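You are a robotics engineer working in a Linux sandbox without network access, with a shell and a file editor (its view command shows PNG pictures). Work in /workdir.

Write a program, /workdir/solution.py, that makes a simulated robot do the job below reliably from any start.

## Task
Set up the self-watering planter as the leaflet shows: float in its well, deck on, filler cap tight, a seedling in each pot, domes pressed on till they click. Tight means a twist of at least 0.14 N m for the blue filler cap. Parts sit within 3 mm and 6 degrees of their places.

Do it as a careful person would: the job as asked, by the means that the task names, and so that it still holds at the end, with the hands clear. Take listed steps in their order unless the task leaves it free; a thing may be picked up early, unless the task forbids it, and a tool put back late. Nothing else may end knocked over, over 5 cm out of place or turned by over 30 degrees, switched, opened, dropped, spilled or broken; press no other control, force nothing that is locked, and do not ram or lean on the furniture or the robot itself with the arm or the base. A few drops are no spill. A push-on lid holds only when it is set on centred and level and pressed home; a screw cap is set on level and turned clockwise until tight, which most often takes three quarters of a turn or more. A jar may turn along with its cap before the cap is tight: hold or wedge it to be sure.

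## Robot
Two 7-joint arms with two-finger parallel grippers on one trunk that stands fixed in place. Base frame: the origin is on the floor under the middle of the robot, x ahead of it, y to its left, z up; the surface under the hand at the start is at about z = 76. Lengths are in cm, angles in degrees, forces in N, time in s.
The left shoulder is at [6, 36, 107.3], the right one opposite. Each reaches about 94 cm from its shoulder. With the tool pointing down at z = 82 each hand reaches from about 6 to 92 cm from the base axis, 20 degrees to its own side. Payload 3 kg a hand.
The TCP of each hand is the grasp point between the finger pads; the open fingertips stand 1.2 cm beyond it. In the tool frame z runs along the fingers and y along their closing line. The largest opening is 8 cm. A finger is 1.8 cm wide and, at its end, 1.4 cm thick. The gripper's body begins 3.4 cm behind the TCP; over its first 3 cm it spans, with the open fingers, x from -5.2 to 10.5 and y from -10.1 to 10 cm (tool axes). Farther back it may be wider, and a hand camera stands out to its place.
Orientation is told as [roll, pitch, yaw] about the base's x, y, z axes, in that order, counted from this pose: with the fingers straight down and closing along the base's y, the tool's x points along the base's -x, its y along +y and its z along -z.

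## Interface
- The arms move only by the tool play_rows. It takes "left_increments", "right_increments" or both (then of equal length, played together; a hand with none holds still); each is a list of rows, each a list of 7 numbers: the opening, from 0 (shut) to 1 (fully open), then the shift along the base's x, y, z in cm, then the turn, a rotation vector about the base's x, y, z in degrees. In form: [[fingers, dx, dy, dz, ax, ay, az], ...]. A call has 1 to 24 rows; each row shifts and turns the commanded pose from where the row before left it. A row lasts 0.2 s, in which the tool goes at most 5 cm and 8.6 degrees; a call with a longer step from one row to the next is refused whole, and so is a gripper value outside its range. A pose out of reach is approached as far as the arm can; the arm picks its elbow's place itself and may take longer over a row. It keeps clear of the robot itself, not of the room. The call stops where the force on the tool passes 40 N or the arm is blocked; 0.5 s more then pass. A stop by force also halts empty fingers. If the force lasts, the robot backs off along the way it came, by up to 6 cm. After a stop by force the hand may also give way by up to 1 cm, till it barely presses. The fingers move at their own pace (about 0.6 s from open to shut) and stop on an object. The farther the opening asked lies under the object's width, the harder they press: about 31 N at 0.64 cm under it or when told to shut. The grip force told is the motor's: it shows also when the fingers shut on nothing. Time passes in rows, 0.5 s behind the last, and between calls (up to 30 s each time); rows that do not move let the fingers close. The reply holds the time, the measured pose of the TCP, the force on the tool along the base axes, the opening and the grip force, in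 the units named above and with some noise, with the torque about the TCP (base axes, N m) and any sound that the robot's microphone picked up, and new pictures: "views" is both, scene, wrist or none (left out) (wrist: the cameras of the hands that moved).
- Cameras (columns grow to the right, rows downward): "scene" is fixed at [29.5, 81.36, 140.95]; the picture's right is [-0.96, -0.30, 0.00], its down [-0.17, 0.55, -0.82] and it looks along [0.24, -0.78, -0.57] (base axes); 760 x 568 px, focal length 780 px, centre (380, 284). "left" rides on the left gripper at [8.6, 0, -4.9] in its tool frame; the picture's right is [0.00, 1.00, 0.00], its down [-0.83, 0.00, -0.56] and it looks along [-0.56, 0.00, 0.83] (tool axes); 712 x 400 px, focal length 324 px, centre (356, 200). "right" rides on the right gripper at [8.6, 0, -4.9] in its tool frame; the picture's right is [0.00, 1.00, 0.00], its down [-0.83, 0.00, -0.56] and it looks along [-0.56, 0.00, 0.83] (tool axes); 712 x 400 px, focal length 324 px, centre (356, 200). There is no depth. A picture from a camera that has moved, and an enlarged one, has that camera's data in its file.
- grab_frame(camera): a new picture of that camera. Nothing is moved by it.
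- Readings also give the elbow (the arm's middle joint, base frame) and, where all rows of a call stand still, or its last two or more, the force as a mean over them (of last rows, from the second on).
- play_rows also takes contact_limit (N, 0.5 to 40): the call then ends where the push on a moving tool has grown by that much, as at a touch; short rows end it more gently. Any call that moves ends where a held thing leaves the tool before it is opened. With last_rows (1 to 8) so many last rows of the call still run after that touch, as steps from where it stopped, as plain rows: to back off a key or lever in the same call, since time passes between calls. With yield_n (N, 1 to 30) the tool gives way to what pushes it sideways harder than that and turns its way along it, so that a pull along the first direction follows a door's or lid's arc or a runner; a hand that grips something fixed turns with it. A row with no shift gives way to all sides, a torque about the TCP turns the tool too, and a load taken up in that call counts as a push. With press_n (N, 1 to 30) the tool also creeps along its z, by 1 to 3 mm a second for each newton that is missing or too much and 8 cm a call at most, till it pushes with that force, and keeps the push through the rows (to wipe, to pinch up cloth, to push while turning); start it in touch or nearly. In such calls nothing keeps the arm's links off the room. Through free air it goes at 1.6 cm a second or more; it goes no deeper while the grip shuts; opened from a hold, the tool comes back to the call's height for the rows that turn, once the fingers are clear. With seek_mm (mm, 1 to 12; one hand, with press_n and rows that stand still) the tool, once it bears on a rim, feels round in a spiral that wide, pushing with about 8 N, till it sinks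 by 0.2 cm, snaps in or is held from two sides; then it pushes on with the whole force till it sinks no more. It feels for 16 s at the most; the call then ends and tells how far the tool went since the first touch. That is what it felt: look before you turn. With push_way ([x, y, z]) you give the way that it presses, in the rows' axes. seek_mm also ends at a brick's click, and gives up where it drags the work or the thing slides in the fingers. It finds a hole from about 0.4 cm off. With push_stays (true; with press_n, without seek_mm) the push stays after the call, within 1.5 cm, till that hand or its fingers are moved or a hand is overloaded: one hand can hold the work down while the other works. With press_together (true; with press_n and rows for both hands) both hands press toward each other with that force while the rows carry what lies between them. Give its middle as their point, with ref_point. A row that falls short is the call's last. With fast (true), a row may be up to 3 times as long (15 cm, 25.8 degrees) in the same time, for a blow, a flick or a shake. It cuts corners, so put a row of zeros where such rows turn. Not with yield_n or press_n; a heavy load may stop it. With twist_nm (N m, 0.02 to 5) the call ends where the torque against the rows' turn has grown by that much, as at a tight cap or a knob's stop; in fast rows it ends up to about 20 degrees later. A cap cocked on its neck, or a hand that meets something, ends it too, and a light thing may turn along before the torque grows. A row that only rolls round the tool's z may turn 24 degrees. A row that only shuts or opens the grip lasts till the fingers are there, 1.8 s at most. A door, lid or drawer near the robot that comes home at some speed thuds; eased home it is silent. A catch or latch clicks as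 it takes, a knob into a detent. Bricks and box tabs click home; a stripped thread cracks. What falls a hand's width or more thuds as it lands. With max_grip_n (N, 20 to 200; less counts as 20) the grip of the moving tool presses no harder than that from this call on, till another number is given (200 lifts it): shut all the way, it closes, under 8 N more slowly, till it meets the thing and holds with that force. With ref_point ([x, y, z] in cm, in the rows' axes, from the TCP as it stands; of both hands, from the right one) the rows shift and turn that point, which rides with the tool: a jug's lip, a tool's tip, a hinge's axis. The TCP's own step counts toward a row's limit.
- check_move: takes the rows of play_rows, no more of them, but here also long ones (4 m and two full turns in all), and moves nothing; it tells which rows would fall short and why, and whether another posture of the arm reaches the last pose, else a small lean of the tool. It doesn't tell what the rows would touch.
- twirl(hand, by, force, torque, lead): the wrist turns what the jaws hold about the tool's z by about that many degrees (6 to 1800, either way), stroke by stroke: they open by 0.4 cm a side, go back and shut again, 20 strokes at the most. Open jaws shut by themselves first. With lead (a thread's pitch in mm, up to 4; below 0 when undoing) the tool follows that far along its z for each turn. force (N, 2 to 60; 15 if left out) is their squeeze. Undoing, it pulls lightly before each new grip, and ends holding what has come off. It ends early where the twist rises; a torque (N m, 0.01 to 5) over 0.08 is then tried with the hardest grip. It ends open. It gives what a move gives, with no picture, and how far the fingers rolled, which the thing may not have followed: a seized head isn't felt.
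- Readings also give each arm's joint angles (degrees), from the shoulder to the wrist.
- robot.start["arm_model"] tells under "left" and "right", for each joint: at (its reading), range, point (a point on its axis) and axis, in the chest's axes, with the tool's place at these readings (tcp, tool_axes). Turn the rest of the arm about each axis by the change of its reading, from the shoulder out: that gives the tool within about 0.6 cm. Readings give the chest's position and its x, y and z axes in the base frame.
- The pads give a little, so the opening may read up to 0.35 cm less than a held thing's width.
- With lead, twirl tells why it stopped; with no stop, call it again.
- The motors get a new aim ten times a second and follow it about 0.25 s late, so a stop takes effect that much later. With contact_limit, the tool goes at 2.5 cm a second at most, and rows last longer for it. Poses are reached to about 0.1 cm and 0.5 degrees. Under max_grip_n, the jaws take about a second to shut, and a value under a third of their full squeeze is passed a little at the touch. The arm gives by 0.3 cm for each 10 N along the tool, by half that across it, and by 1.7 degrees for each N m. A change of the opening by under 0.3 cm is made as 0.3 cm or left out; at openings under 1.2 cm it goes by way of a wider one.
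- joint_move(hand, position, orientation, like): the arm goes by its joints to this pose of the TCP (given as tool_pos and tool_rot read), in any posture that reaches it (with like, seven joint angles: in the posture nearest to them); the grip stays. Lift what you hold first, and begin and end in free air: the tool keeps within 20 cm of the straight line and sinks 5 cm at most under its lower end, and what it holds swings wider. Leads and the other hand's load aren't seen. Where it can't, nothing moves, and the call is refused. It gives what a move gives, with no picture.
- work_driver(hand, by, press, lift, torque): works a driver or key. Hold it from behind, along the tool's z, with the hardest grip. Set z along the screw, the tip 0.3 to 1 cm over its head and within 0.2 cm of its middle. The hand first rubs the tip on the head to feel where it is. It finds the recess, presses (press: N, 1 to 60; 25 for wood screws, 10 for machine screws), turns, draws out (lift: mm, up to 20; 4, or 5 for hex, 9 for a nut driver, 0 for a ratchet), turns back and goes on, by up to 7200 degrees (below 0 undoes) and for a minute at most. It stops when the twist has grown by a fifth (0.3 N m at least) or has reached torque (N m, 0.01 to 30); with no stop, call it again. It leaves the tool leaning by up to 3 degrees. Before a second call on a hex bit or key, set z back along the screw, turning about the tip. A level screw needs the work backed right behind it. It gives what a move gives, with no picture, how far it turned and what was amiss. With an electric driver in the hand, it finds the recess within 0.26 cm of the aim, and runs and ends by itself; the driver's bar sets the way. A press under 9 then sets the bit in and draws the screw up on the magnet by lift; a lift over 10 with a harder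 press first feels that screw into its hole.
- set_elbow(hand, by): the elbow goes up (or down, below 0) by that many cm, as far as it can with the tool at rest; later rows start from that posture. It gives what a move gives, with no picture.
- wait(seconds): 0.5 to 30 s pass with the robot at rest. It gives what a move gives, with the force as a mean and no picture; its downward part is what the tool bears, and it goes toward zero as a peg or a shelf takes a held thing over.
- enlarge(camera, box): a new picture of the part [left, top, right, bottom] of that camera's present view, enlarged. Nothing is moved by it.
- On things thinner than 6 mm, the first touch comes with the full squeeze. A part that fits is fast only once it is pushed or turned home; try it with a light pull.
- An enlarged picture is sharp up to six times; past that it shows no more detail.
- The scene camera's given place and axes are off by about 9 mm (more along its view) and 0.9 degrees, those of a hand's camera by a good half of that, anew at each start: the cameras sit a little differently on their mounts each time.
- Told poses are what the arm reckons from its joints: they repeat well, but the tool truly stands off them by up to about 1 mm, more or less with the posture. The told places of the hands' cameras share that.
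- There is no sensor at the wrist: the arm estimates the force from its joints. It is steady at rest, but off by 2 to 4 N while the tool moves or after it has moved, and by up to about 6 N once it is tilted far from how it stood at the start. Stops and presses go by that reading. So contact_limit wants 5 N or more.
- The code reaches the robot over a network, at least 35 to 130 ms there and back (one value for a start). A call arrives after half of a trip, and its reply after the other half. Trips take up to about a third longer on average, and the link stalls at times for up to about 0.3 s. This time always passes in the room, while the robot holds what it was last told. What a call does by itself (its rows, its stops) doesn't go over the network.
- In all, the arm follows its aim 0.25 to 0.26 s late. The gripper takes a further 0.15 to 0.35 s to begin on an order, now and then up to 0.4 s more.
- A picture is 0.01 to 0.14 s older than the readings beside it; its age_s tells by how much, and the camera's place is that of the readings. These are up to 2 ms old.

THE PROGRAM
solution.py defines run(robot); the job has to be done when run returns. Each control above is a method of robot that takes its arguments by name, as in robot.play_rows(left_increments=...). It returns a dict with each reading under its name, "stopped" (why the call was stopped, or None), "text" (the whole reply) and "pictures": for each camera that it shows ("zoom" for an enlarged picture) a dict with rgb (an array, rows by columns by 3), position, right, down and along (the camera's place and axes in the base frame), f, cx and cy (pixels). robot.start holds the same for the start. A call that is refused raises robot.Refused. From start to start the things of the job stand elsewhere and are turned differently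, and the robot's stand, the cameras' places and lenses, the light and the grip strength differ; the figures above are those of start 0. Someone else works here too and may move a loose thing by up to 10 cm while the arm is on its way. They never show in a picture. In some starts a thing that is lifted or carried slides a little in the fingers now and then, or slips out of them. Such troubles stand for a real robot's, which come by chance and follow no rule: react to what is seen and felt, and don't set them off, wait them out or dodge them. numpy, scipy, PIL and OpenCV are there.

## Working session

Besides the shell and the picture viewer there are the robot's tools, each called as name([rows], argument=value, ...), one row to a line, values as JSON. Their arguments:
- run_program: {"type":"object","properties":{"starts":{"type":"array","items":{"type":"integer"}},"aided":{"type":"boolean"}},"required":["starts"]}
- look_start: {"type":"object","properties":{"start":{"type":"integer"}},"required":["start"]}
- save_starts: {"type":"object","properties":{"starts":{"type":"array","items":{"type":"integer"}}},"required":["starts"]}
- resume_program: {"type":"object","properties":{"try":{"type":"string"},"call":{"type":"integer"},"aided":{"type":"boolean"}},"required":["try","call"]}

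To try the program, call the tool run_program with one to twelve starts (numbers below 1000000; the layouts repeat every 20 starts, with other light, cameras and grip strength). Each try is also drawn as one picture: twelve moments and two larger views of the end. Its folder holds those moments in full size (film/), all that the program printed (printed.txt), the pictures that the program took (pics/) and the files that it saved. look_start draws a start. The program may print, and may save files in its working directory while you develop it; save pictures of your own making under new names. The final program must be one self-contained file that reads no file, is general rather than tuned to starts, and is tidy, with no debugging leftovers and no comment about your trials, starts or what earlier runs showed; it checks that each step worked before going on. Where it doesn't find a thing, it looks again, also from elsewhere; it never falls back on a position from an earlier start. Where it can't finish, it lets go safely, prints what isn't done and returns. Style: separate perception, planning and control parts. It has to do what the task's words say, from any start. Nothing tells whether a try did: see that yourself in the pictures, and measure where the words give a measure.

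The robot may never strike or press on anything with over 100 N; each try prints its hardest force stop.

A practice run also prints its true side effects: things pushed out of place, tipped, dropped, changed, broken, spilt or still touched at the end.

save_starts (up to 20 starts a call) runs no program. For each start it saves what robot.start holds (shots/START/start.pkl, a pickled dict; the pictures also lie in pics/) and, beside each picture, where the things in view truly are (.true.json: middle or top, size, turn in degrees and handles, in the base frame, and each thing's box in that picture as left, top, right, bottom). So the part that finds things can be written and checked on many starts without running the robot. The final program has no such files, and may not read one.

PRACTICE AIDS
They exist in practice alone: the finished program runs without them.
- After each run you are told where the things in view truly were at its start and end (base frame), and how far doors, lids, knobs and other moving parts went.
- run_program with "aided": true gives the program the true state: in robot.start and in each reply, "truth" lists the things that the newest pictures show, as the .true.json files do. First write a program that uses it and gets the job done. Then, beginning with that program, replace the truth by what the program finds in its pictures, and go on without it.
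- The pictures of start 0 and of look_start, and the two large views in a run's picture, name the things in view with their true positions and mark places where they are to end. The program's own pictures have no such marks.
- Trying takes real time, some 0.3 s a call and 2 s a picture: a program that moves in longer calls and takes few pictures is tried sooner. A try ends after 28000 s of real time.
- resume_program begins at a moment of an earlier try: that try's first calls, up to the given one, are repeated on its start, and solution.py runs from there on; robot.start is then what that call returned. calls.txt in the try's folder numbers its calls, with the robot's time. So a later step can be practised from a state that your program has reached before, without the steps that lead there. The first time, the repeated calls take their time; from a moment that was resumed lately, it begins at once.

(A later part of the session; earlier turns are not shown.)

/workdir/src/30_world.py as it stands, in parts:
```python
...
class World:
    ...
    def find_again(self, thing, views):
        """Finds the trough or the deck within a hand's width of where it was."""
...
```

run_program(starts=[13,18,19,2,4,17,12], aided=true)

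```text
start 13: the program ran to its end; ended at 309 s after 233 calls; force stops 0; side effects: sow cap is still touched; picture: runs/022_start13/film.png
truly, at the start (base frame, cm): white planter trough middle [53.6, -12.0, 80.0], turned -93.0 degrees; cork float middle [78.6, -34.3, 78.8], turned -114.0 degrees; green planter deck middle [67.3, -10.0, 79.3], turned -90.0 degrees; small clay pot middle [47.3, 16.0, 78.0], turned 89.0 degrees; basil seedling plug middle [46.5, 3.9, 77.6], turned -80.0 degrees; small clay pot middle [62.1, 19.3, 79.1], turned 71.0 degrees; basil seedling plug middle [62.1, 10.4, 80.4], turned 46.0 degrees; small clay pot middle [68.7, 16.2, 79.1], turned -90.0 degrees; basil seedling plug middle [68.7, 9.0, 80.4], turned -90.0 degrees; clear dome middle [51.6, -37.3, 79.4], turned -145.0 degrees; clear dome middle [77.1, -39.9, 78.3], turned 11.0 degrees; clear dome middle [65.0, -36.9, 79.4], turned 172.0 degrees; blue filler cap middle [74.1, -22.0, 76.7], turned 97.0 degrees; planter leaflet middle [81.4, 10.6, 89.3], turned -90.0 degrees; coffee pot middle [62.0, -51.3, 80.5], turned 90.0 degrees; potting work board middle [61.5, -10.0, 77.1], turned -90.0 degrees
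truly, at the end (base frame, cm): white planter trough middle [55.6, -11.5, 80.0], turned -93.0 degrees; cork float middle [55.2, -21.9, 80.7], turned -84.0 degrees; green planter deck middle [55.7, -11.5, 83.4], turned -93.0 degrees; small clay pot middle [47.3, 16.0, 78.0], turned 89.0 degrees; basil seedling plug middle [46.5, 3.9, 77.6], turned -80.0 degrees; small clay pot middle [62.1, 19.3, 79.1], turned 71.0 degrees; basil seedling plug middle [62.1, 10.4, 80.4], turned 46.0 degrees; small clay pot middle [68.7, 16.2, 79.1], turned -90.0 degrees; basil seedling plug middle [68.7, 9.0, 80.4], turned -90.0 degrees; clear dome middle [51.6, -37.3, 79.4], turned -145.0 degrees; clear dome middle [77.1, -39.9, 78.3], turned 11.0 degrees; clear dome middle [65.0, -36.9, 79.4], turned 172.0 degrees; blue filler cap middle [49.4, -33.5, 101.6], turned 157.0 degrees; coffee pot middle [62.0, -51.3, 80.5], turned 90.0 degrees; lighter trigger middle [56.5, 55.6, 78.8], slid to -0.0 (shut 0.0, open 0.3); potting work board middle [61.5, -10.0, 77.1], turned -90.0 degrees
truly, parts that move: lighter trigger slides from 0 (shut) to 3 (open) mm: -0 at the start, -0 to -0 on the way, -0 at the end; soda stand head slides from 0 (shut) to 150 (open) mm: 0 at the start, 0 to 0 on the way, 0 at the end; soda siphon stand gas button slides from 0 (shut) to 6 (open) mm: -0 at the start, -0 to -0 on the way, -0 at the end; coffee mill crank turns from 0 (shut) to 360 (open) degrees: 0 at the start, 0 to 0 on the way, 0 at the end
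194 To screw the filler cap tight: the planter is no longer where it was seen.
207 To screw the filler cap tight: the trough is not to be found.
220 To screw the filler cap tight: the trough is not to be found.
233 To screw the filler cap tight: the trough is not to be found.
dev abort
calls 233 pictures 70 sim 309 real 506 cpu 41

start 18: the program ran to its end; ended at 922 s after 628 calls; force stops 0; side effects: sow dome0 is still touched; picture: runs/022_start18/film.png
truly, at the start (base frame, cm): white planter trough middle [66.3, 0.0, 80.0], turned -90.0 degrees; cork float middle [83.2, -31.1, 78.8], turned 111.0 degrees; green planter deck middle [77.3, 0.0, 79.3], turned -90.0 degrees; small clay pot middle [63.8, 29.6, 79.1], turned -168.0 degrees; basil seedling plug middle [56.9, 21.9, 77.6], turned -89.0 degrees; small clay pot middle [72.8, 25.9, 79.1], turned -91.0 degrees; basil seedling plug middle [71.5, 19.0, 80.4], turned -90.0 degrees; small clay pot middle [78.7, 26.2, 79.1], turned -90.0 degrees; basil seedling plug middle [78.7, 19.0, 80.4], turned -90.0 degrees; clear dome middle [65.1, -21.0, 79.4], turned -5.0 degrees; clear dome middle [74.0, -19.7, 79.4], turned 94.0 degrees; clear dome middle [83.3, -23.9, 79.0], turned -148.0 degrees; blue filler cap middle [86.0, -17.8, 76.7], turned 176.0 degrees; coffee pot middle [72.0, -41.3, 80.5], turned 90.0 degrees; potting work board middle [71.5, 0.0, 77.1], turned -90.0 degrees; planter leaflet middle [91.4, 20.6, 89.3], turned -90.0 degrees
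truly, at the end (base frame, cm): white planter trough middle [66.4, 0.0, 80.0], turned -90.0 degrees; green planter deck middle [66.3, 0.0, 83.4], turned -90.0 degrees; small clay pot middle [66.2, 8.7, 81.9], turned -168.0 degrees; basil seedling plug middle [66.3, -4.1, 83.6], turned 125.0 degrees; small clay pot middle [66.4, 2.4, 81.9], turned -91.0 degrees; basil seedling plug middle [66.3, 2.5, 83.6], turned -105.0 degrees; small clay pot middle [66.4, -4.0, 81.9], turned -135.0 degrees; basil seedling plug middle [66.3, 8.8, 83.6], turned -90.0 degrees; clear dome middle [72.1, -17.3, 102.2], turned 130.0 degrees; clear dome middle [66.2, 8.7, 86.3], turned 20.0 degrees; clear dome middle [83.3, -23.9, 79.0], turned -148.0 degrees; blue filler cap middle [66.4, -10.4, 84.1], turned 161.0 degrees; soda stand head middle [98.0, -8.0, 114.5], slid to 0.0 (shut 0.0, open 15.0); soda siphon stand gas button middle [98.0, -8.0, 117.0], slid to -0.0 (shut 0.0, open 0.6); potting work board middle [71.6, 0.0, 77.1], turned -90.0 degrees; soda bottle middle [97.0, -21.0, 85.7], turned 90.0 degrees
truly, parts that move: lighter trigger slides from 0 (shut) to 3 (open) mm: -0 at the start, -0 to -0 on the way, -0 at the end; soda siphon stand gas button slides from 0 (shut) to 6 (open) mm: -0 at the start, -0 to -0 on the way, -0 at the end; soda stand head slides from 0 (shut) to 150 (open) mm: 0 at the start, 0 to 0 on the way, 0 at the end; coffee mill crank turns from 0 (shut) to 360 (open) degrees: 0 at the start, 0 to 0 on the way, 0 at the end
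102 To find the parts: the trough and the deck don't show clearly.
234 To put the deck on: the deck is no longer as it was seen.
462 To put seedling 3 in: the seedling lies otherwise than planned for.
520 To press dome 1 on: the dome is no longer as it was seen.
586 To press dome 2 on: the planter is no longer where it was seen.
600 To press dome 2 on: the trough is not to be found.
614 To press dome 2 on: the trough is not to be found.
628 To press dome 2 on: the trough is not to be found.
dev abort
calls 628 pictures 172 sim 922 real 1682 cpu 80

start 19: the program ran to its end; ended at 647 s after 404 calls; force stops 0; side effects: sow plug2 is still touched; picture: runs/022_start19/film.png
truly, at the start (base frame, cm): white planter trough middle [64.6, 3.3, 80.0], turned 86.0 degrees; cork float middle [80.2, -10.9, 79.9], turned 28.0 degrees; green planter deck middle [77.3, 10.0, 79.3], turned -90.0 degrees; small clay pot middle [69.8, 22.6, 79.1], turned -104.0 degrees; basil seedling plug middle [63.0, 28.1, 80.4], turned -146.0 degrees; small clay pot middle [71.5, 36.2, 79.1], turned -90.0 degrees; basil seedling plug middle [64.1, 46.1, 77.6], turned 178.0 degrees; small clay pot middle [78.7, 36.2, 79.1], turned -90.0 degrees; basil seedling plug middle [70.3, 29.2, 80.4], turned 45.0 degrees; clear dome middle [64.3, -16.2, 79.4], turned -90.0 degrees; clear dome middle [71.5, -16.2, 79.4], turned -90.0 degrees; clear dome middle [86.9, -12.3, 78.3], turned 175.0 degrees; blue filler cap middle [85.3, -2.9, 76.7], turned 62.0 degrees; coffee pot middle [72.0, -31.3, 80.5], turned 90.0 degrees; potting work board middle [71.5, 10.0, 77.1], turned -90.0 degrees; soda bottle middle [97.0, -11.0, 85.7], turned 90.0 degrees
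truly, at the end (base frame, cm): white planter trough middle [64.6, 3.3, 80.0], turned 86.0 degrees; green planter deck middle [64.6, 3.3, 83.4], turned 86.0 degrees; small clay pot middle [64.8, 7.4, 81.9], turned -73.0 degrees; basil seedling plug middle [64.0, -5.6, 83.6], turned -146.0 degrees; small clay pot middle [64.4, 0.8, 81.9], turned -90.0 degrees; basil seedling plug middle [64.1, 46.1, 77.6], turned 178.0 degrees; small clay pot middle [64.0, -5.6, 81.9], turned -90.0 degrees; basil seedling plug middle [45.2, 9.9, 100.6], turned 46.0 degrees; clear dome middle [64.4, -16.2, 79.4], turned -90.0 degrees; clear dome middle [71.6, -16.2, 79.4], turned -90.0 degrees; clear dome middle [86.9, -12.3, 78.3], turned 175.0 degrees; blue filler cap middle [65.3, 13.7, 84.1], turned 167.0 degrees; potting work board middle [71.6, 10.0, 77.1], turned -90.0 degrees
truly, parts that move: soda stand head slides from 0 (shut) to 150 (open) mm: 0 at the start, 0 to 0 on the way, 0 at the end; coffee mill crank turns from 0 (shut) to 360 (open) degrees: 0 at the start, 0 to 0 on the way, 0 at the end
106 To put the float in its well: the float is no longer as it was seen.
368 To put seedling 2 in: the planter is no longer where it was seen.
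380 To put seedling 2 in: the trough is not to be found.
392 To put seedling 2 in: the trough is not to be found.
404 To put seedling 2 in: the trough is not to be found.
dev abort
calls 404 pictures 104 sim 647 real 1309 cpu 56

start 2: the program ran to its end; ended at 886 s after 572 calls; force stops 0; side effects: none; picture: runs/022_start2/film.png
truly, at the start (base frame, cm): white planter trough middle [66.3, 0.0, 80.0], turned -90.0 degrees; cork float middle [72.1, -26.2, 79.9], turned 17.0 degrees; green planter deck middle [77.3, 0.0, 79.3], turned -90.0 degrees; small clay pot middle [58.3, 29.3, 78.0], turned -90.0 degrees; basil seedling plug middle [63.3, 21.3, 80.4], turned -100.0 degrees; small clay pot middle [69.0, 32.7, 78.0], turned -34.0 degrees; basil seedling plug middle [71.8, 17.7, 80.4], turned 101.0 degrees; small clay pot middle [78.7, 26.2, 79.1], turned -90.0 degrees; basil seedling plug middle [78.7, 19.0, 80.4], turned -90.0 degrees; clear dome middle [61.9, -24.2, 79.4], turned 2.0 degrees; clear dome middle [84.2, -19.2, 78.3], turned -140.0 degrees; clear dome middle [87.2, -7.7, 78.3], turned 97.0 degrees; blue filler cap middle [69.1, -17.0, 77.8], turned 162.0 degrees; coffee pot middle [72.0, -41.3, 80.5], turned 90.0 degrees; planter leaflet middle [91.4, 20.6, 89.3], turned -90.0 degrees; potting work board middle [71.5, 0.0, 77.1], turned -90.0 degrees
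truly, at the end (base frame, cm): white planter trough middle [66.4, 0.0, 80.0], turned -90.0 degrees; green planter deck middle [66.3, 0.0, 83.4], turned -90.0 degrees; small clay pot middle [66.3, -4.1, 81.9], turned -107.0 degrees; basil seedling plug middle [66.3, 2.4, 83.6], turned -85.0 degrees; small clay pot middle [66.4, 2.4, 81.9], turned 167.0 degrees; basil seedling plug middle [66.4, 8.6, 83.6], turned 100.0 degrees; small clay pot middle [66.4, 8.8, 81.9], turned -90.0 degrees; basil seedling plug middle [66.2, -4.1, 83.6], turned -90.0 degrees; clear dome middle [66.4, 8.8, 86.3], turned 32.0 degrees; clear dome middle [66.4, 2.4, 86.3], turned -97.0 degrees; clear dome middle [87.2, -7.7, 78.3], turned 97.0 degrees; blue filler cap middle [66.3, -10.4, 84.1], turned 88.0 degrees; potting work board middle [71.6, 0.0, 77.1], turned -90.0 degrees; planter leaflet middle [91.4, 20.6, 89.3], turned -90.0 degrees; soda bottle middle [97.0, -21.0, 85.7], turned 90.0 degrees; soda siphon stand middle [101.3, -8.0, 98.0], turned -90.0 degrees
truly, parts that move: lighter trigger slides from 0 (shut) to 3 (open) mm: -0 at the start, -0 to -0 on the way, -0 at the end; soda siphon stand gas button slides from 0 (shut) to 6 (open) mm: -0 at the start, -0 to -0 on the way, -0 at the end; soda stand head slides from 0 (shut) to 150 (open) mm: 0 at the start, 0 to 0 on the way, 0 at the end; coffee mill crank turns from 0 (shut) to 360 (open) degrees: 0 at the start, 0 to 0 on the way, 0 at the end
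120 To put the float in its well: the planter is no longer where it was seen.
173 To screw the filler cap tight: the filler cap is no longer as it was seen.
527 To press dome 3 on: the dome is no longer as it was seen.
542 To press dome 3 on: the dome was not felt where it was seen.
557 To press dome 3 on: the dome was not felt where it was seen.
572 To press dome 3 on: the dome was not felt where it was seen.
dev abort
calls 572 pictures 138 sim 886 real 1603 cpu 69

start 4: the program ran to its end; ended at 492 s after 286 calls; force stops 0; side effects: sow pot0 is still touched; picture: runs/022_start4/film.png
truly, at the start (base frame, cm): white planter trough middle [52.4, 0.7, 80.0], turned 90.0 degrees; cork float middle [62.6, -29.9, 79.9], turned -48.0 degrees; green planter deck middle [67.3, 0.0, 79.3], turned -90.0 degrees; small clay pot middle [51.7, 33.7, 78.0], turned -156.0 degrees; basil seedling plug middle [45.7, 23.5, 77.6], turned 68.0 degrees; small clay pot middle [58.7, 34.3, 78.0], turned -4.0 degrees; basil seedling plug middle [63.3, 16.6, 80.4], turned 178.0 degrees; small clay pot middle [68.7, 26.2, 79.1], turned -90.0 degrees; basil seedling plug middle [61.5, 24.9, 80.4], turned -11.0 degrees; clear dome middle [49.6, -27.3, 79.0], turned 34.0 degrees; clear dome middle [76.0, -30.5, 78.3], turned -135.0 degrees; clear dome middle [75.8, -12.6, 78.3], turned 56.0 degrees; blue filler cap middle [72.1, -20.1, 77.6], turned 126.0 degrees; soda stand head middle [88.0, -8.0, 114.5], slid to 0.0 (shut 0.0, open 15.0); soda siphon stand gas button middle [88.0, -8.0, 117.0], slid to -0.0 (shut 0.0, open 0.6); planter leaflet middle [81.4, 20.6, 89.3], turned -90.0 degrees
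truly, at the end (base frame, cm): white planter trough middle [55.3, 0.8, 80.0], turned 90.0 degrees; green planter deck middle [55.3, 0.8, 83.4], turned 90.0 degrees; small clay pot middle [51.7, 33.7, 81.5], turned -155.0 degrees; basil seedling plug middle [45.7, 23.5, 77.6], turned 68.0 degrees; small clay pot middle [58.7, 34.3, 78.0], turned -4.0 degrees; basil seedling plug middle [63.3, 16.6, 80.4], turned 178.0 degrees; small clay pot middle [55.3, -8.1, 81.9], turned -90.0 degrees; basil seedling plug middle [61.5, 24.9, 80.4], turned -11.0 degrees; clear dome middle [49.6, -27.3, 79.0], turned 34.0 degrees; clear dome middle [76.0, -30.5, 78.3], turned -135.0 degrees; clear dome middle [75.8, -12.6, 78.3], turned 56.0 degrees; blue filler cap middle [55.3, 11.2, 84.1], turned -76.0 degrees; candle snuffer middle [62.7, 61.3, 78.2], turned -92.0 degrees; planter leaflet middle [81.4, 20.6, 89.3], turned -90.0 degrees; table candle middle [76.0, 58.0, 80.2], turned 90.0 degrees; potting work board middle [61.5, 0.0, 77.1], turned -90.0 degrees
truly, parts that move: soda stand head slides from 0 (shut) to 150 (open) mm: 0 at the start, 0 to 0 on the way, 0 at the end; soda siphon stand gas button slides from 0 (shut) to 6 (open) mm: -0 at the start, -0 to -0 on the way, -0 at the end; lighter trigger slides from 0 (shut) to 3 (open) mm: -0 at the start, -0 to -0 on the way, -0 at the end; coffee mill crank turns from 0 (shut) to 360 (open) degrees: 0 at the start, 0 to 0 on the way, 0 at the end
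286 To put pot 2 in: the left arm finds no way.
286 To put pot 2 in: the left arm finds no way.
286 To put pot 2 in: the left arm finds no way.
286 To put pot 2 in: the left arm finds no way.
dev abort
calls 286 pictures 72 sim 492 real 993 cpu 52

start 17: the program ran to its end; ended at 823 s after 530 calls; force stops 0; side effects: none; picture: runs/022_start17/film.png
truly, at the start (base frame, cm): white planter trough middle [51.3, 0.0, 80.0], turned -90.0 degrees; cork float middle [73.6, -2.7, 78.8], turned 111.0 degrees; green planter deck middle [62.3, 0.0, 79.3], turned -90.0 degrees; small clay pot middle [43.2, 30.7, 78.0], turned 70.0 degrees; basil seedling plug middle [50.5, 19.9, 80.4], turned -96.0 degrees; small clay pot middle [56.8, 28.4, 79.1], turned 33.0 degrees; basil seedling plug middle [56.5, 19.0, 80.4], turned -90.0 degrees; small clay pot middle [63.7, 26.2, 79.1], turned -90.0 degrees; basil seedling plug middle [63.7, 19.0, 80.4], turned -90.0 degrees; clear dome middle [49.3, -26.2, 79.4], turned -90.0 degrees; clear dome middle [66.4, -32.5, 78.3], turned -177.0 degrees; clear dome middle [68.5, -21.2, 78.9], turned -132.0 degrees; blue filler cap middle [59.3, -26.5, 77.8], turned 101.0 degrees; soda stand head middle [83.0, -8.0, 114.5], slid to 0.0 (shut 0.0, open 15.0); soda bottle middle [82.0, -21.0, 85.7], turned 90.0 degrees; soda siphon stand middle [86.3, -8.0, 98.0], turned -90.0 degrees
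truly, at the end (base frame, cm): white planter trough middle [51.3, 0.0, 80.0], turned -90.0 degrees; green planter deck middle [51.2, 0.0, 83.4], turned -90.0 degrees; small clay pot middle [51.3, -4.0, 81.9], turned -166.0 degrees; basil seedling plug middle [51.3, -3.9, 83.6], turned -96.0 degrees; small clay pot middle [51.4, 8.8, 81.9], turned 93.0 degrees; basil seedling plug middle [51.1, 2.3, 83.6], turned -105.0 degrees; small clay pot middle [51.2, 2.3, 81.9], turned -47.0 degrees; basil seedling plug middle [51.4, 8.7, 83.6], turned -90.0 degrees; clear dome middle [51.4, 8.8, 86.3], turned -91.0 degrees; clear dome middle [51.3, -4.0, 86.3], turned -117.0 degrees; clear dome middle [51.2, 2.3, 86.3], turned -44.0 degrees; blue filler cap middle [51.2, -10.4, 84.1], turned 88.0 degrees; coffee pot middle [57.0, -41.3, 80.5], turned 90.0 degrees; lighter trigger middle [51.5, 65.6, 78.8], slid to -0.0 (shut 0.0, open 0.3); candle snuffer middle [57.7, 61.3, 78.2], turned -92.0 degrees; candle lighter middle [51.3, 64.1, 77.2], turned -100.0 degrees
truly, parts that move: soda stand head slides from 0 (shut) to 150 (open) mm: 0 at the start, 0 to 0 on the way, 0 at the end; coffee mill crank turns from 0 (shut) to 360 (open) degrees: 0 at the start, 0 to 0 on the way, 0 at the end; soda siphon stand gas button slides from 0 (shut) to 6 (open) mm: -0 at the start, -0 to -0 on the way, -0 at the end; lighter trigger slides from 0 (shut) to 3 (open) mm: -0 at the start, -0 to -0 on the way, -0 at the end
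279 To put pot 3 in: the right arm finds no way.
530 The planter is set up.
calls 530 pictures 121 sim 822 real 1581 cpu 68

start 12: the program ran to its end; ended at 858 s after 542 calls; force stops 0; side effects: none; picture: runs/022_start12/film.png
truly, at the start (base frame, cm): white planter trough middle [63.1, 4.9, 80.0], turned -107.0 degrees; cork float middle [79.9, -27.0, 78.8], turned 103.0 degrees; green planter deck middle [77.3, 5.0, 79.3], turned -90.0 degrees; small clay pot middle [62.5, 32.5, 79.1], turned -124.0 degrees; basil seedling plug middle [64.3, 24.0, 80.4], turned -90.0 degrees; small clay pot middle [74.1, 38.9, 78.0], turned -18.0 degrees; basil seedling plug middle [71.5, 24.0, 80.4], turned -90.0 degrees; small clay pot middle [78.7, 31.2, 79.1], turned -90.0 degrees; basil seedling plug middle [76.9, 21.8, 80.4], turned -3.0 degrees; clear dome middle [61.8, -16.9, 79.4], turned -47.0 degrees; clear dome middle [87.7, -24.0, 78.3], turned 133.0 degrees; clear dome middle [84.9, -14.5, 78.3], turned -29.0 degrees; blue filler cap middle [70.6, -13.5, 77.8], turned 55.0 degrees; coffee pot middle [72.0, -36.3, 80.5], turned 90.0 degrees; soda stand head middle [98.0, -3.0, 114.5], slid to 0.0 (shut 0.0, open 15.0); soda siphon stand gas button middle [98.0, -3.0, 117.0], slid to -0.0 (shut 0.0, open 0.6)
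truly, at the end (base frame, cm): white planter trough middle [65.3, 5.0, 80.0], turned -94.0 degrees; green planter deck middle [65.3, 5.0, 83.4], turned -94.0 degrees; small clay pot middle [65.9, 13.6, 81.9], turned -109.0 degrees; basil seedling plug middle [64.9, 0.9, 83.6], turned -90.0 degrees; small clay pot middle [65.0, 0.9, 81.9], turned 101.0 degrees; basil seedling plug middle [65.5, 7.3, 83.6], turned -105.0 degrees; small clay pot middle [65.4, 7.3, 81.9], turned -76.0 degrees; basil seedling plug middle [65.8, 13.6, 83.6], turned -3.0 degrees; clear dome middle [65.9, 13.6, 86.3], turned -77.0 degrees; clear dome middle [65.0, 0.9, 86.3], turned -168.0 degrees; clear dome middle [65.4, 7.3, 86.3], turned 15.0 degrees; blue filler cap middle [64.5, -5.4, 84.1], turned 57.0 degrees
truly, parts that move: soda stand head slides from 0 (shut) to 150 (open) mm: 0 at the start, 0 to 0 on the way, 0 at the end; soda siphon stand gas button slides from 0 (shut) to 6 (open) mm: -0 at the start, -0 to -0 on the way, -0 at the end; coffee mill crank turns from 0 (shut) to 360 (open) degrees: 0 at the start, 0 to 0 on the way, 0 at the end; lighter trigger slides from 0 (shut) to 3 (open) mm: -0 at the start, -0 to -0 on the way, -0 at the end
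542 The planter is set up.
calls 542 pictures 124 sim 858 real 1704 cpu 59
```

```bash
cd /workdir
cat src/24_search.py; sed -n '/== put pot 2/,$p' runs/022_start4/trace.txt | cut -c1-260 | head -24
```

```text
# ======================================================================================================
# Perception: finding things, by trying the ways in which they can rest
# ======================================================================================================

TABLE_Z, PAD = 76.0, 0.3
SURE, LIKELY = 0.72, 0.46


def axis_rotations(step):
    """Rotations that point a round thing's axis in all directions, about that many degrees apart."""
    rotations = []
    for tilt in np.linspace(0, 180, int(round(180 / step)) + 1):
        for way in np.linspace(0, 360, max(1, int(round(360 / step * np.sin(np.radians(tilt))))), endpoint=False):
            rotations.append(turn(way * EZ) @ turn(tilt * EY))
    return rotations


def level_rotations(yaws):
    return list(turn(np.outer(yaws, EZ)))


class Ground:
    """The height of the table, or of the given things on it, all over the place of work."""

    CELL, LOW, HIGH = 0.25, np.array([10.0, -80.0]), np.array([120.0, 80.0])

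    def __init__(self, things=()):
        self.heights = np.full(((self.HIGH - self.LOW) / self.CELL).astype(int), TABLE_Z, np.float32)
        for thing in things:
            shape = thing.shape
            inside = grid(*(np.linspace(a + 0.05, b - 0.05, int((b - a) / 0.2) + 1) for a, b in zip(shape.low, shape.high)))
            points = thing.pose.to_world(inside[shape.distance(inside) < 0.05])
            np.maximum.at(self.heights, self.cells(points), points[:, 2] + 0.05)

    def cells(self, points):
        index = ((points[..., :2] - self.LOW) / self.CELL).astype(int).clip(0, np.array(self.heights.shape) - 1)
        return index[..., 0], index[..., 1]

    def under(self, points):
        return self.heights[self.cells(points)]

    def rest(self, shape, R, spots):
        """The origins of the shape, so turned, when it is let down with its middle over each spot."""
        skin = (shape.skin - shape.middle) @ R.T
        skin = skin[skin[:, 2] < skin[:, 2].min() + 2.5]
        skin = skin[::len(skin) // 60 + 1]
        z = (self.under(spots[:, None] + 0.93 * skin[:, :2]) - skin[:, 2]).max(axis=1)
        return np.c_[spots, z] - R @ shape.middle


class Search:
    """Looks for one kind of thing in some pictures."""

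    def __init__(self, shape, views, ground, others=()):
        self.shape, self.views, self.ground, self.others = shape, views, ground, list(others)

    def scores(self, R, places, tolerance, others=()):
        """Colour and edge scores, from 0 to 1, of the shape at each place."""
        thing = Thing(self.shape, Pose(places[len(places) // 2], R))
        shifts = places - thing.pose.p
        likeness, shown = sum(view.colour_scores(thing, shifts, tolerance) for view in self.views).swapaxes(0, 1)
        colour = np.prod(0.05 + 0.95 * likeness / (shown + 0.1), axis=0)
        if tolerance > 1:
            return colour, colour
        met, tried = zip(*(view.edge_scores(thing, shifts, tolerance, others) for view in self.views))
        return colour, sum(met) / (sum(tried) + 15)

    def scan(self, rotations, centre, half, tolerance):
        """The best resting pose for each rotation, near that centre, with its score; the best come first."""
        spots = grid(span(half, tolerance), span(half, tolerance)) + centre[:2]
        found = []
        for R in rotations:
            places = self.ground.rest(self.shape, R, spots)
            colour, edges = self.scores(R, places, tolerance)
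            score = colour ** 0.3 * edges ** 0.7
            found.append((score.max(), Pose(places[score.argmax()], R)))
        return sorted(found, key=lambda entry: -entry[0])

    def fitted(self, belief, reach=0.45):
        """The thing, fitted to the edges from that belief, with its match and score from 0 to 1."""
        thing = Thing(self.shape, belief.pose)
        near = [other for other in self.others if other.distance(thing.middle) < 12 + norm(self.shape.high)]
        fit = Fit([thing], self.views, near, [belief]).run(*np.geomspace(reach, 0.12, 4))
        colour, edges = self.scores(thing.pose.R, thing.pose.p[None], 0.15, near)
        thing.match = float(np.sqrt(edges[0] * fit.support()))
        thing.score = float(colour[0] ** 0.2 * thing.match ** 0.8)
        return thing

    def polish(self, pose, tilt, height=0.2):
        return self.fitted(Belief(pose, (1, 1, height), (tilt, tilt, 10)))

    def nudged(self, poses, shifts, tolerance):
        """Of those poses, each under each of the shifts, the one whose edges meet the pictures' best."""
        found = []
        for pose in poses:
            colour, edges = self.scores(pose.R, pose.p + shifts, tolerance, self.others)
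            score = colour ** 0.2 * edges ** 0.8
            found.append((score.max(), pose.shifted(shifts[score.argmax()])))
        return max(found, key=lambda entry: entry[0])[1]

    def near(self, pose, tilt, half=0.9, height=0.08):
        """The thing close to that pose, at about the same height."""
        starts = pose, self.nudged([pose], grid(span(half, 0.15), span(half, 0.15), (0,)), 0.15)
        return max((self.polish(start, tilt, height) for start in starts), key=lambda thing: thing.score)

    def held(self, pose, tool):
        """The thing between the fingers: as expected, or slid and turned about their closing line.

        One picture tells depth poorly, so the thing counts as unmoved unless it shows beside its place.
        """
        def fitted(start, shift, turned, axes=tool.R):
            return self.fitted(Belief(start, shift, (0.1, turned, 0.1 if self.shape.round else 2), axes))

        sight = tool.to_local(pose.to_world(self.shape.middle)) - tool.to_local(self.views[0].eye.p)
        axes = tool.R @ turn(np.degrees(np.arctan2(sight[0], sight[2])) * EY)
        thing = fitted(pose, (0.1, 0.05, 0.004), 0.1, axes) if self.shape.round else fitted(pose, 0.1, 0.1)
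        slid, turned = fitted(pose, (0.15, 0.05, 0.1), 0.1), fitted(pose, (0.15, 0.05, 0.1), 4.0)
        if abs((thing.pose.p - pose.p) @ axes[:, 0]) > 0.2 or slid.match > thing.match + 0.1:
            thing = slid
        if turned.match > slid.match + 0.04 and angle_between(turned.pose.axis, pose.axis) > 2.5:
            thing = turned
        if thing.match < 0.75:
            pivot = tool.along(PAD)
            poses = [pivot @ Pose(R=turn(by * EY)) @ pivot.inverse() @ pose for by in span(40, 4)]
            start = self.nudged(poses, grid(span(1.4, 0.2), (0,), span(1.4, 0.2)) @ tool.R.T, 0.2)
            far = fitted(start, (0.15, 0.05, 0.1), 4.0)
            if far.match > max(thing.match + 0.08, slid.match + 0.08, 0.55):
                return far
        return thing

    def best(self, poses, *tilts):
        return max((self.polish(pose, tilt) for pose in poses for tilt in tilts), key=lambda thing: thing.score)

    def long_thing(self, centre, half, tilts=(0.3,)):
        """The best place for a long thing that stands about level, anywhere near that centre."""
        found = self.scan(level_rotations(np.arange(0, 360, 10)), centre, half, 2.0)
        for count, yaws, reach, tolerance in ((6, span(7.5, 2.5), 2.4, 0.6), (4, span(2, 1), 0.9, 0.3)):
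            found = [self.scan(level_rotations(pose.yaw + yaws), pose.to_world(self.shape.middle), reach, tolerance)[0]
                     for _, pose in found[:count]]
            found.sort(key=lambda entry: -entry[0])
        pose = self.best([pose for _, pose in found[:3]], *tilts).pose
        variants = [Pose(R=turn(180 * EZ)), Pose(), Pose(0.45 * EY), Pose(-0.45 * EY)]
        level = Pose(self.ground.rest(self.shape, turn(pose.yaw * EZ), pose.to_world(self.shape.middle)[None, :2])[0],
                     turn(pose.yaw * EZ))
        return self.best([start @ variant for start in (pose, level) for variant in variants], max(tilts))

    def round_thing(self, centre, half=2.4, again=True):
        """The best pose for a round part near that centre: standing, or else in any way that it can lie."""
        standing = self.polish(self.scan([np.eye(3)], centre, half, 0.3)[0][1], 4)
        if standing.pose.tilt < 6:
            upright = self.polish(Pose(self.ground.rest(self.shape, np.eye(3), standing.middle[None, :2])[0]), 0.03, 0.08)
            standing = upright if upright.score > standing.score - 0.06 else standing
        if standing.score > SURE and standing.pose.tilt < 1:
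            return standing
        lying = self.best([pose for _, pose in self.scan(axis_rotations(18)[1:], centre, half, 0.4)[:5]], 12)
        thing = lying if lying.score > standing.score + (0.02 if lying.pose.tilt > 7 else 0.08) else standing
        if again and thing.score > 0.3 and abs(thing.middle - centre)[:2].max() > half - 0.5:
            return max(thing, self.round_thing(thing.middle, half, False), key=lambda thing: thing.score)
        return thing

    def spots(self, low, high, count):
        """The places where the shape's own colours gather in all pictures, the clearest first."""
        xy = grid(np.arange(low[0], high[0], 0.8), np.arange(low[1], high[1], 0.8))
        points = np.vstack([np.c_[xy, self.ground.under(xy) + z] for z in np.linspace(0.9, self.shape.height - 0.9, 3)])
        name = self.shape.patches[0][0]
        white = [other for other in self.others if other.shape in (TROUGH, LEAFLET) and name == "white line"]
        total, seen = np.zeros(len(points)), np.zeros(len(points))
        for view in self.views:
            level = 1 + int(view.f > 500)
            clear = view.clear_of(view.fingers + white, level)
            scale = view.f * max(-view.eye.axis[2], 0.5) / max(view.eye.p[2] - TABLE_Z - 2, 10)
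            blur = max(0.6 * self.shape.radius * scale / 2 ** level, 1)
            here, around = (cv2.GaussianBlur(view.colour(name, level, scale) * clear, (0, 0), n * blur) for n in (1, 3))
            votes = (here - around).clip(0) * (1 - around) ** 4
            row, column, inside = view.cells(points, np.zeros((1, 3)), level)
            inside &= clear[row, column]
            total += (np.log(votes[row, column] + 0.02) * inside)[0]
            seen += inside[0]
        votes = np.exp((total + np.log(0.02)) / (seen + 1))
        for other in self.others:
            votes[other.distance(points) < (1.5 if other.shape is LEAFLET else 0.3)] = 0
        found = []
        while len(found) < count and votes.max() > 0.03:
            found.append(points[votes.argmax()])
            votes[norm((points - found[-1])[:, :2]) < 3.2] = 0
        return found


def calibrate(things, views, others):
    """Finds how the cameras sit on their mounts, from things that many of their pictures show."""
    def aligned(view, half):
        shifts = grid(span(half, 0.2), span(half, 0.2), span(half, 0.6)) @ view.eye.R.T
        return shifts[np.argmax(sum(view.edge_scores(thing, shifts, 0.2, others, 200)[0] for thing in things))]

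    views = [view for view in views if sum(len(view.outline(thing, others)[0]) for thing in things) > 130 * len(things)]
    fit = Fit(things, views, others, [Belief(thing.pose, (0.5, 0.5, 0.15), (0.5, 0.5, 3)) for thing in things], {view.camera for view in views})
    for half in (1.3, 0.6):
        fit.shifts = np.array([aligned(view, half) for view in views]).reshape(-1, 3)
        fit.run(0.3)
    return fit.run(0.25, 0.2, 0.15, 0.1, 0.1).support()


def clearest_views(views, point, others, count):
    """Those of the pictures that show the surroundings of that point best."""
    around = point + grid((-1.5, 1.5), (-1.5, 1.5), (0, 1.5))
    merits = [view.shows(around, others).mean() ** 2 * min(view.scale(point), 30) ** 0.5 for view in views]
    return [views[i] for i in np.argsort(merits)[::-1][:count] if merits[i] > 0.5]


  468 272 == put pot 2 in
  468 272 take left pot cost 6.7 [51.2 35.4 78.5] y106 l[-47. -13.] -> [41.6 36.1 76. ] tilt 79>0
  476 276   refit pot 1 s0.83 m0.83 n2 [51.66 33.75 77.98] t79  err[-0.04  0.05 -0.02] tilt 79.0/79
  481 279   refit pot 1 s0.80 m0.79 n2 [51.63 33.73 78.  ] t79  err[-0.07  0.03 -0.  ] tilt 78.9/79
  481 279   refit pot 2 s0.85 m0.85 n2 [51.64 33.74 77.99] t79  err[-0.06  0.04 -0.01] tilt 78.9/79
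  492 286 !! To put pot 2 in: the left arm finds no way.
  492 286 !! To put pot 2 in: the left arm finds no way.
  492 286 !! To put pot 2 in: the left arm finds no way.
  492 286 !! To put pot 2 in: the left arm finds no way.
  492 286 Traceback (most recent call last):
  File "solution.py", line 2051, in attempt
    action()
    ~~~~~~^^
  File "solution.py", line 2100, in fit
    arm = self.take_for(seat)
  File "solution.py", line 2075, in take_for
    self.handler.set_down(arm)
    ~~~~~~~~~~~~~~~~~~~~~^^^^^
  File "solution.py", line 1991, in set_down
    return self.put_aside(arm, rests)
           ~~~~~~~~~~~~~~^^^^^^^^^^^^
  File "solution.py", line 1999, in put_aside
    self.put(arm, Seat(thing.shape, Thing(BOARD, Pose()), Pose(), entry=0.2), goals)
    ~~~~~~~~^^^^^^^^^^^^^^^^^^^^^^^^^^^^^^^^^^^^^^^^^^^^^^^^^^^^^^^^^^^^^^^^^^^^^^^^
```

```bash
cd /workdir && cat src/10_parts.py
```

```text
# ======================================================================================================
# Part models: each in its own frame, z up, with the origin in the middle of its foot
# ======================================================================================================

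def circle(radius, z, x=0.0, gap=0.35):
    """Points along a level circle, and its direction at each."""
    a = np.linspace(0, 2 * np.pi, max(10, int(2 * np.pi * radius / gap)), endpoint=False)
    return np.c_[x + radius * np.cos(a), radius * np.sin(a), z + 0 * a], np.c_[-np.sin(a), np.cos(a), 0 * a]


def line(a, b, gap=0.35):
    a, b = np.array(a, float), np.array(b, float)
    n = max(2, int(norm(b - a) / gap))
    return a + ((np.arange(n) + 0.5) / n)[:, None] * (b - a), np.tile(unit(b - a), (n, 1))


def rectangle(x, y, z, gap=0.7):
    corners = [(x, y, z), (-x, y, z), (-x, -y, z), (x, -y, z)]
    return joined(line(corners[i - 1], corners[i], gap) for i in range(4))


def joined(curves):
    return tuple(np.vstack(part) for part in zip(*curves))


def box_skin(low, high, gap):
    """Points over the faces of a box."""
    points = grid(*(np.linspace(a, b, int(np.ceil((b - a) / gap)) + 1) for a, b in zip(low, high)))
    return points[box_distance(points, low, high) > -1e-3]


class Shape:
    """A box. Other shapes tell their own solid, edges and colours."""

    round = False

    def __init__(self, name, low, high):
        self.name, self.low, self.high = name, np.array(low, float), np.array(high, float)
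        self.middle, self.height = (self.low + self.high) / 2, self.high[2]
        self.skin = box_skin(low, high, max(1.0, max(self.high - self.low) / 16))
        self.edges = rectangle(high[0], high[1], high[2])
        self.patches = []

    def distance(self, points):
        """Signed distance to the room that the thing takes up."""
        return box_distance(points, self.low, self.high)

    def opaque(self, points):
        return self.distance(points) < -0.03

    def curves(self, eye):
        return self.edges

    def hides(self, points, eye):
        """Which of the points the thing covers for that eye."""
        way = eye - points + 1e-9
        a, b = (self.low - points) / way, (self.high - points) / way
        enter, leave = np.minimum(a, b).max(axis=1).clip(0), np.maximum(a, b).min(axis=1).clip(max=1)
        hit = enter < leave
        along = enter[hit, None] + (leave - enter)[hit, None] * np.linspace(0.1, 0.99, 20) ** 1.6
        hit[hit] = self.opaque(points[hit, None] + along[..., None] * way[hit, None]).any(axis=1)
        return hit

    def outline(self, eye):
        """The points and directions of the edges that show from there."""
        points, tangents = self.curves(eye)
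        shown = ~self.hides(points, eye)
        return points[shown], tangents[shown]


class Turned(Shape):
    """A body of revolution, given by (radius, height) pairs."""

    round = True
    CELL, MARGIN = 0.025, 4.0

    def __init__(self, name, profile, rims, walls, patches, solid=None):
        self.radius, height = np.max(profile, axis=0)
        super().__init__(name, (-self.radius, -self.radius, 0), (self.radius, self.radius, height))
        inside = self.section(profile)
        self.distances = self.CELL * (ndimage.distance_transform_edt(~inside) - ndimage.distance_transform_edt(inside))
        self.solid = ndimage.binary_erosion(self.section(solid or profile), iterations=2, border_value=1)
        self.walls = walls
        self.edges = joined(circle(r, z) for r, z in rims)
        self.patches = [(colour, joined(circle(r, z, gap=0.8) for r, z in rings)[0]) for colour, rings in patches]
        steps = [np.linspace(a, b, int(norm(np.subtract(b, a)) / 0.9) + 2) for a, b in zip(profile, profile[1:])]
        self.skin = joined(circle(r, z, gap=0.7) for r, z in np.unique(np.vstack(steps), axis=0) if r > 0)[0]

    def section(self, profile):
        size = np.array([self.height + 2 * self.MARGIN, self.radius + self.MARGIN]) / self.CELL
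        corners = np.rint((np.array(profile) + [0, self.MARGIN]) / self.CELL).astype(np.int32)
        return cv2.fillPoly(np.zeros(size.astype(int), np.uint8), [corners], 1) > 0

    def look_up(self, table, points):
        row = np.rint((points[..., 2] + self.MARGIN) / self.CELL).astype(int)
        column = np.rint(np.hypot(points[..., 0], points[..., 1]) / self.CELL).astype(int)
        return table[row.clip(0, table.shape[0] - 1), column.clip(0, table.shape[1] - 1)]

    def distance(self, points):
        return np.maximum(self.look_up(self.distances, points), super().distance(points))

    def opaque(self, points):
        return self.look_up(self.solid, points)

    def curves(self, eye):
        curves = [self.edges]
        for (r0, z0), (r1, z1) in self.walls:
            grazing = (r0 + (r1 - r0) / (z1 - z0) * (eye[2] - z0)) / max(np.hypot(eye[0], eye[1]), 1e-6)
            if abs(grazing) < 0.97:
                for a in np.arctan2(eye[1], eye[0]) + np.arccos(grazing) * np.array([1, -1]):
                    out = np.array([np.cos(a), np.sin(a), 0])
                    curves.append(line(r0 * out + z0 * EZ, r1 * out + z1 * EZ))
        return joined(curves)


class Cap(Turned):
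    """Its top edge is rounded and shows where the sight line grazes it; on the near side, the knurl's end shows."""

    def curves(self, eye):
        core, along = circle(1.42, 1.3, gap=0.25)
        out, normal = np.cross(along, EZ), unit(np.cross(eye - core, along))
        normal *= np.sign(np.sum(normal * (out + EZ), axis=1, keepdims=True))
        near_side = np.sum((eye - core) * out, axis=1, keepdims=True) > 0.2
        return joined([super().curves(eye), (core + np.where(near_side, 0.19 * out - 0.09 * EZ, 0.2 * normal), along)])


class Trough(Shape):
    """An open box with rounded edges, a ledge for the deck along each long wall, and the float's well."""

    HALF, WALL, HEIGHT, FLOOR, ROUNDING = (13.49, 3.7), 0.47, 5.8, 0.4, 0.16
    LEDGE_Y, LEDGE_Z = 2.8, 5.27
    WELL_X, WELL_OUTER, WELL_INNER, WELL_TOP = 10.4, 1.26, 0.91, 3.41

    def __init__(self):
        (x, y), top = self.HALF, self.HEIGHT
        super().__init__("trough", (-x, -y, 0), (x, y, top))
        self.edges = joined([*(line((-12.5, at, self.LEDGE_Z), (12.5, at, self.LEDGE_Z), 1.2) for at in (-self.LEDGE_Y, self.LEDGE_Y)),
                             *(circle(r, self.WELL_TOP, self.WELL_X, 0.25) for r in (self.WELL_OUTER, self.WELL_INNER))])
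        self.patches = [("white", grid(span(12, 2), (-3, 0, 3), (top,))),
                        ("not white", rectangle(x + 3.5, y + 4, 2.0, 3.0)[0])]

    def curves(self, eye):
        """A rounded edge shows sharply only where the sight line grazes it."""
        curves, r = [self.edges], self.ROUNDING
        for (out, along, half, length), side in itertools.product(((EX, EY, *self.HALF), (EY, EX, *self.HALF[::-1])), (1, -1)):
            for inset, z, facing, up in ((r, self.HEIGHT - r, 1, 1), (self.WALL - r, self.HEIGHT - r, -1, 1), (r, r + 0.07, 1, -1)):
                axis = side * (half - inset) * out + z * EZ
                normal = unit(np.cross(eye - axis, along))
                normal = normal * np.sign(normal[2] * up)
                if (normal @ out) * side * facing > -0.05:
                    point, reach = axis + r * normal, (length - 0.6) * along
                    curves.append(line(point - reach, point + reach, 0.03 * length + 0.2))
        return joined(curves)

    def opaque(self, points):
        return self.distance(points) < -0.09

    def distance(self, points):
        x, y = np.subtract(self.HALF, self.WALL)
        hollow = np.minimum(box_distance(points, (-x, -y, self.LEDGE_Z), (x, y, 99)),
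                            box_distance(points, (-x, -self.LEDGE_Y, self.FLOOR), (x, self.LEDGE_Y, 99)))
        walls = np.maximum(super().distance(points), -hollow)
        out = np.hypot(points[..., 0] - self.WELL_X, points[..., 1])
        well = np.maximum(np.maximum(out - self.WELL_OUTER, self.WELL_INNER - out), points[..., 2] - self.WELL_TOP)
        return np.minimum(walls, np.maximum(well, -points[..., 2]))


class Deck(Shape):
    HALF, THICKNESS = (12.9, 3.1), 0.5
    HOLES_X, HOLE = (-8.8, -2.4, 4.0), 2.1
    NECK_X, NECK_OUTER, NECK_INNER, NECK_TOP = 10.4, 1.28, 0.94, 2.12

    def __init__(self):
        (x, y), top = self.HALF, self.THICKNESS
        super().__init__("deck", (-x, -y, 0), (x, y, self.NECK_TOP))
        self.skin = np.vstack([box_skin((-x, -y, 0), (x, y, top), 1.3),
                               circle(self.NECK_OUTER, self.NECK_TOP, self.NECK_X)[0]])
        self.edges = joined([rectangle(x, y, top), *(circle(self.HOLE, top, hole) for hole in self.HOLES_X),
                             circle(self.NECK_OUTER, self.NECK_TOP, self.NECK_X, 0.25),
                             circle(self.NECK_INNER, self.NECK_TOP, self.NECK_X, 0.25)])
        face = grid(span(12, 1.5), span(2.6, 1.3), (top,))
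        self.patches = [("green", face[self.distance(face) < 0.05]),
                        ("not green", rectangle(x + 1.5, y + 1.5, top, 2.5)[0]),
                        ("not green", joined(circle(0.8, top, hole) for hole in self.HOLES_X)[0])]

    def distance(self, points):
        x, y = self.HALF
        plate = box_distance(points, (-x, -y, 0), (x, y, self.THICKNESS))
        holes = np.min([np.hypot(points[..., 0] - hole, points[..., 1]) for hole in self.HOLES_X], axis=0)
        out = np.hypot(points[..., 0] - self.NECK_X, points[..., 1])
        neck = np.maximum(out - self.NECK_OUTER, abs(points[..., 2] - self.NECK_TOP / 2) - self.NECK_TOP / 2)
        return np.maximum(np.minimum(plate, neck), np.maximum(self.HOLE - holes, self.NECK_INNER - out))


class Board(Shape):
    HALF, THICKNESS, RIM = (30.0, 10.0), 1.1, 0.22

    def __init__(self):
        (x, y), top = self.HALF, self.THICKNESS
        super().__init__("work board", (-x, -y, 0), (x, y, top))
        self.edges = rectangle(x - self.RIM, y - self.RIM, top)
        inside, around = rectangle(x - 1.2, y - 1.2, top, 3.0)[0], rectangle(x + 1.2, y + 1.2, top, 3.0)[0]
        self.patches = [("grey blue", inside), ("not wood", inside), ("not grey blue", around)]


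class Leaflet(Shape):
    """A sheet that leans back on a prop: its foot along x at -y, its top edge at RIDGE_Y."""

    HALF, HEIGHT, RIDGE_Y = (21.0, 9.65), 26.5, 5.4

    def __init__(self):
        (x, y), top = self.HALF, self.HEIGHT
        super().__init__("leaflet", (-x, -y, 0), (x, y, top))
        corners = [(x, -y, 0), (-x, -y, 0), (-x, self.RIDGE_Y, top), (x, self.RIDGE_Y, top)]
        self.edges = joined(line(corners[i - 1], corners[i], 1.0) for i in range(4))
        face = grid(span(19, 3.8), np.linspace(0.04, 0.8, 8))
        around = np.vstack([grid((-23, 23), np.linspace(0.04, 0.8, 8)), grid(span(19, 2.4), (-0.08,))])
        self.patches = [(colour, np.c_[at[:, 0], (y + self.RIDGE_Y) * at[:, 1] - y, top * at[:, 1]])
                        for colour, at in (("white", face), ("not white", around))]

    def distance(self, points):
        y = self.HALF[1]
        face = (points + y * EY) @ unit([0, -self.HEIGHT, y + self.RIDGE_Y])
        return np.maximum(face, super().distance(points))


TROUGH, DECK, BOARD, LEAFLET = Trough(), Deck(), Board(), Leaflet()

FLOAT = Turned("float",
               profile=[(0, 0), (0.85, 0), (0.85, 2.25), (0.19, 2.25), (0.19, 4.67), (0.4, 4.67), (0.4, 5.6), (0, 5.6)],
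               solid=[(0, 0.15), (0.85, 0.15), (0.85, 2.25), (0.19, 2.25), (0.19, 4.7), (0.39, 4.7), (0.39, 5.53), (0, 5.53)],
               rims=[(0.85, 0.15), (0.85, 2.25), (0.39, 4.69), (0.39, 5.53)],
               walls=[((0.85, 0), (0.85, 2.25)), ((0.19, 2.25), (0.19, 4.67)), ((0.4, 4.67), (0.4, 5.6))],
               patches=[("red", [(0.1, 4.8), (0.1, 5.3), (0.01, 4.0)])])
CAP = Cap("filler cap",
          profile=[(0, 1.25), (1.35, 1.25), (1.35, 0), (1.65, 0), (1.65, 1.5), (0, 1.5)],
          solid=[(0, 0.03), (1.6, 0.03), (1.6, 1.3), (1.45, 1.48), (0, 1.48)],
          rims=[(1.62, 0.02)],
          walls=[((1.65, 0.1), (1.65, 1.2))],
          patches=[("blue", [(0.4, 1.5), (1.2, 1.5)])])
POT = Turned("pot",
             profile=[(0, 0), (1.64, 0), (2.08, 3), (2.35, 3), (2.35, 4), (1.83, 4), (1.42, 0.4), (0, 0.4)],
             rims=[(1.64, 0), (2.35, 3), (2.35, 4), (1.83, 4)],
             walls=[((1.64, 0), (2.08, 3)), ((2.35, 3), (2.35, 4))],
             patches=[("clay", [(2.1, 4), (2.1, 3.3), (1.6, 1.8), (1.3, 0.5)])])
PLUG = Turned("seedling",
              profile=[(0, 0), (1.3, 0), (1.65, 3.5), (1.65, 4.5), (1.3, 5.5), (1.3, 6.6), (0, 6.6)],
              solid=[(0, 0), (1.3, 0), (1.65, 3.5), (1.65, 4.5), (0.1, 4.5), (0.1, 5.8), (1, 5.9), (1, 6.4), (0, 6.4)],
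              rims=[(1.3, 0.14), (1.65, 4.49)],
              walls=[((1.3, 0), (1.65, 3.5)), ((1.65, 3.5), (1.65, 4.5))],
              patches=[("soil", [(0.9, 0.5), (1.1, 2.0), (1.2, 3.5)]), ("leaf", [(0.3, 6.1)])])
DOME = Turned("dome",
              profile=[(2.15, 0), (2.41, 0), (2.41, 0.5), (2.34, 3.0), (1.7, 3.9), (0.5, 4.45), (0.5, 4.7), (0, 4.7),
                       (0, 4.3), (1.6, 3.8), (2.15, 2.9)],
              solid=[(2.15, 0), (2.41, 0), (2.41, 0.5), (2.15, 0.5)],
              rims=[(2.14, 0), (2.42, 0), (2.42, 0.5), (2.14, 0.5), (0.5, 4.62)],
              walls=[((2.35, 1.2), (2.35, 2.9))],
              patches=[("white line", [(2.25, 0.25)]), ("white line", [(0.1, 4.6)])])


class Thing:
    """One thing on the table, where it was last seen, and how well its edges and all of it met the pictures."""

    def __init__(self, shape, pose):
        self.shape, self.pose = shape, pose
        self.match = self.score = 0.0

    @property
    def name(self):
        return self.shape.name

    @property
    def certainty(self):
        """For a thing that was expected here: good edges will do, as shadow and glare upset colours."""
        return max(self.score, self.match - 0.08)

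    @property
    def middle(self):
        return self.pose.to_world(self.shape.middle)

    @property
    def skin(self):
        return self.pose.to_world(self.shape.skin)

    def distance(self, points):
        return self.shape.distance(self.pose.to_local(points))

    def outline(self, eye):
        points, tangents = self.shape.outline(self.pose.to_local(eye))
        return self.pose.to_world(points), tangents @ self.pose.R.T

    def move_to(self, pose):
        """Takes a new pose; a round thing keeps its turn about its axis, which can't be seen."""
        self.pose = Pose(pose.p, self.pose.R).aligned(pose.axis) if self.shape.round else pose

    def hides(self, points, eye):
        return self.shape.hides(self.pose.to_local(points), self.pose.to_local(eye))


class Assembly(Shape):
    """Things that move as one, in the frame of the first. Those in mute only cover the others' edges."""

    def __init__(self, things, mute):
        first = things[0]
        super().__init__("planter", first.shape.low, first.shape.high)
        self.parts = [Thing(thing.shape, first.pose.inverse() @ thing.pose) for thing in things]
        self.patches, self.mute = first.shape.patches[1:], mute

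    def outline(self, eye):
        curves = []
        for part in self.parts:
            if part.shape not in self.mute:
                points, tangents = part.outline(eye)
                hidden = np.any([other.hides(points, eye) & (other is not part) for other in self.parts], axis=0)
                curves.append((points[~hidden], tangents[~hidden]))
        return joined(curves)
```

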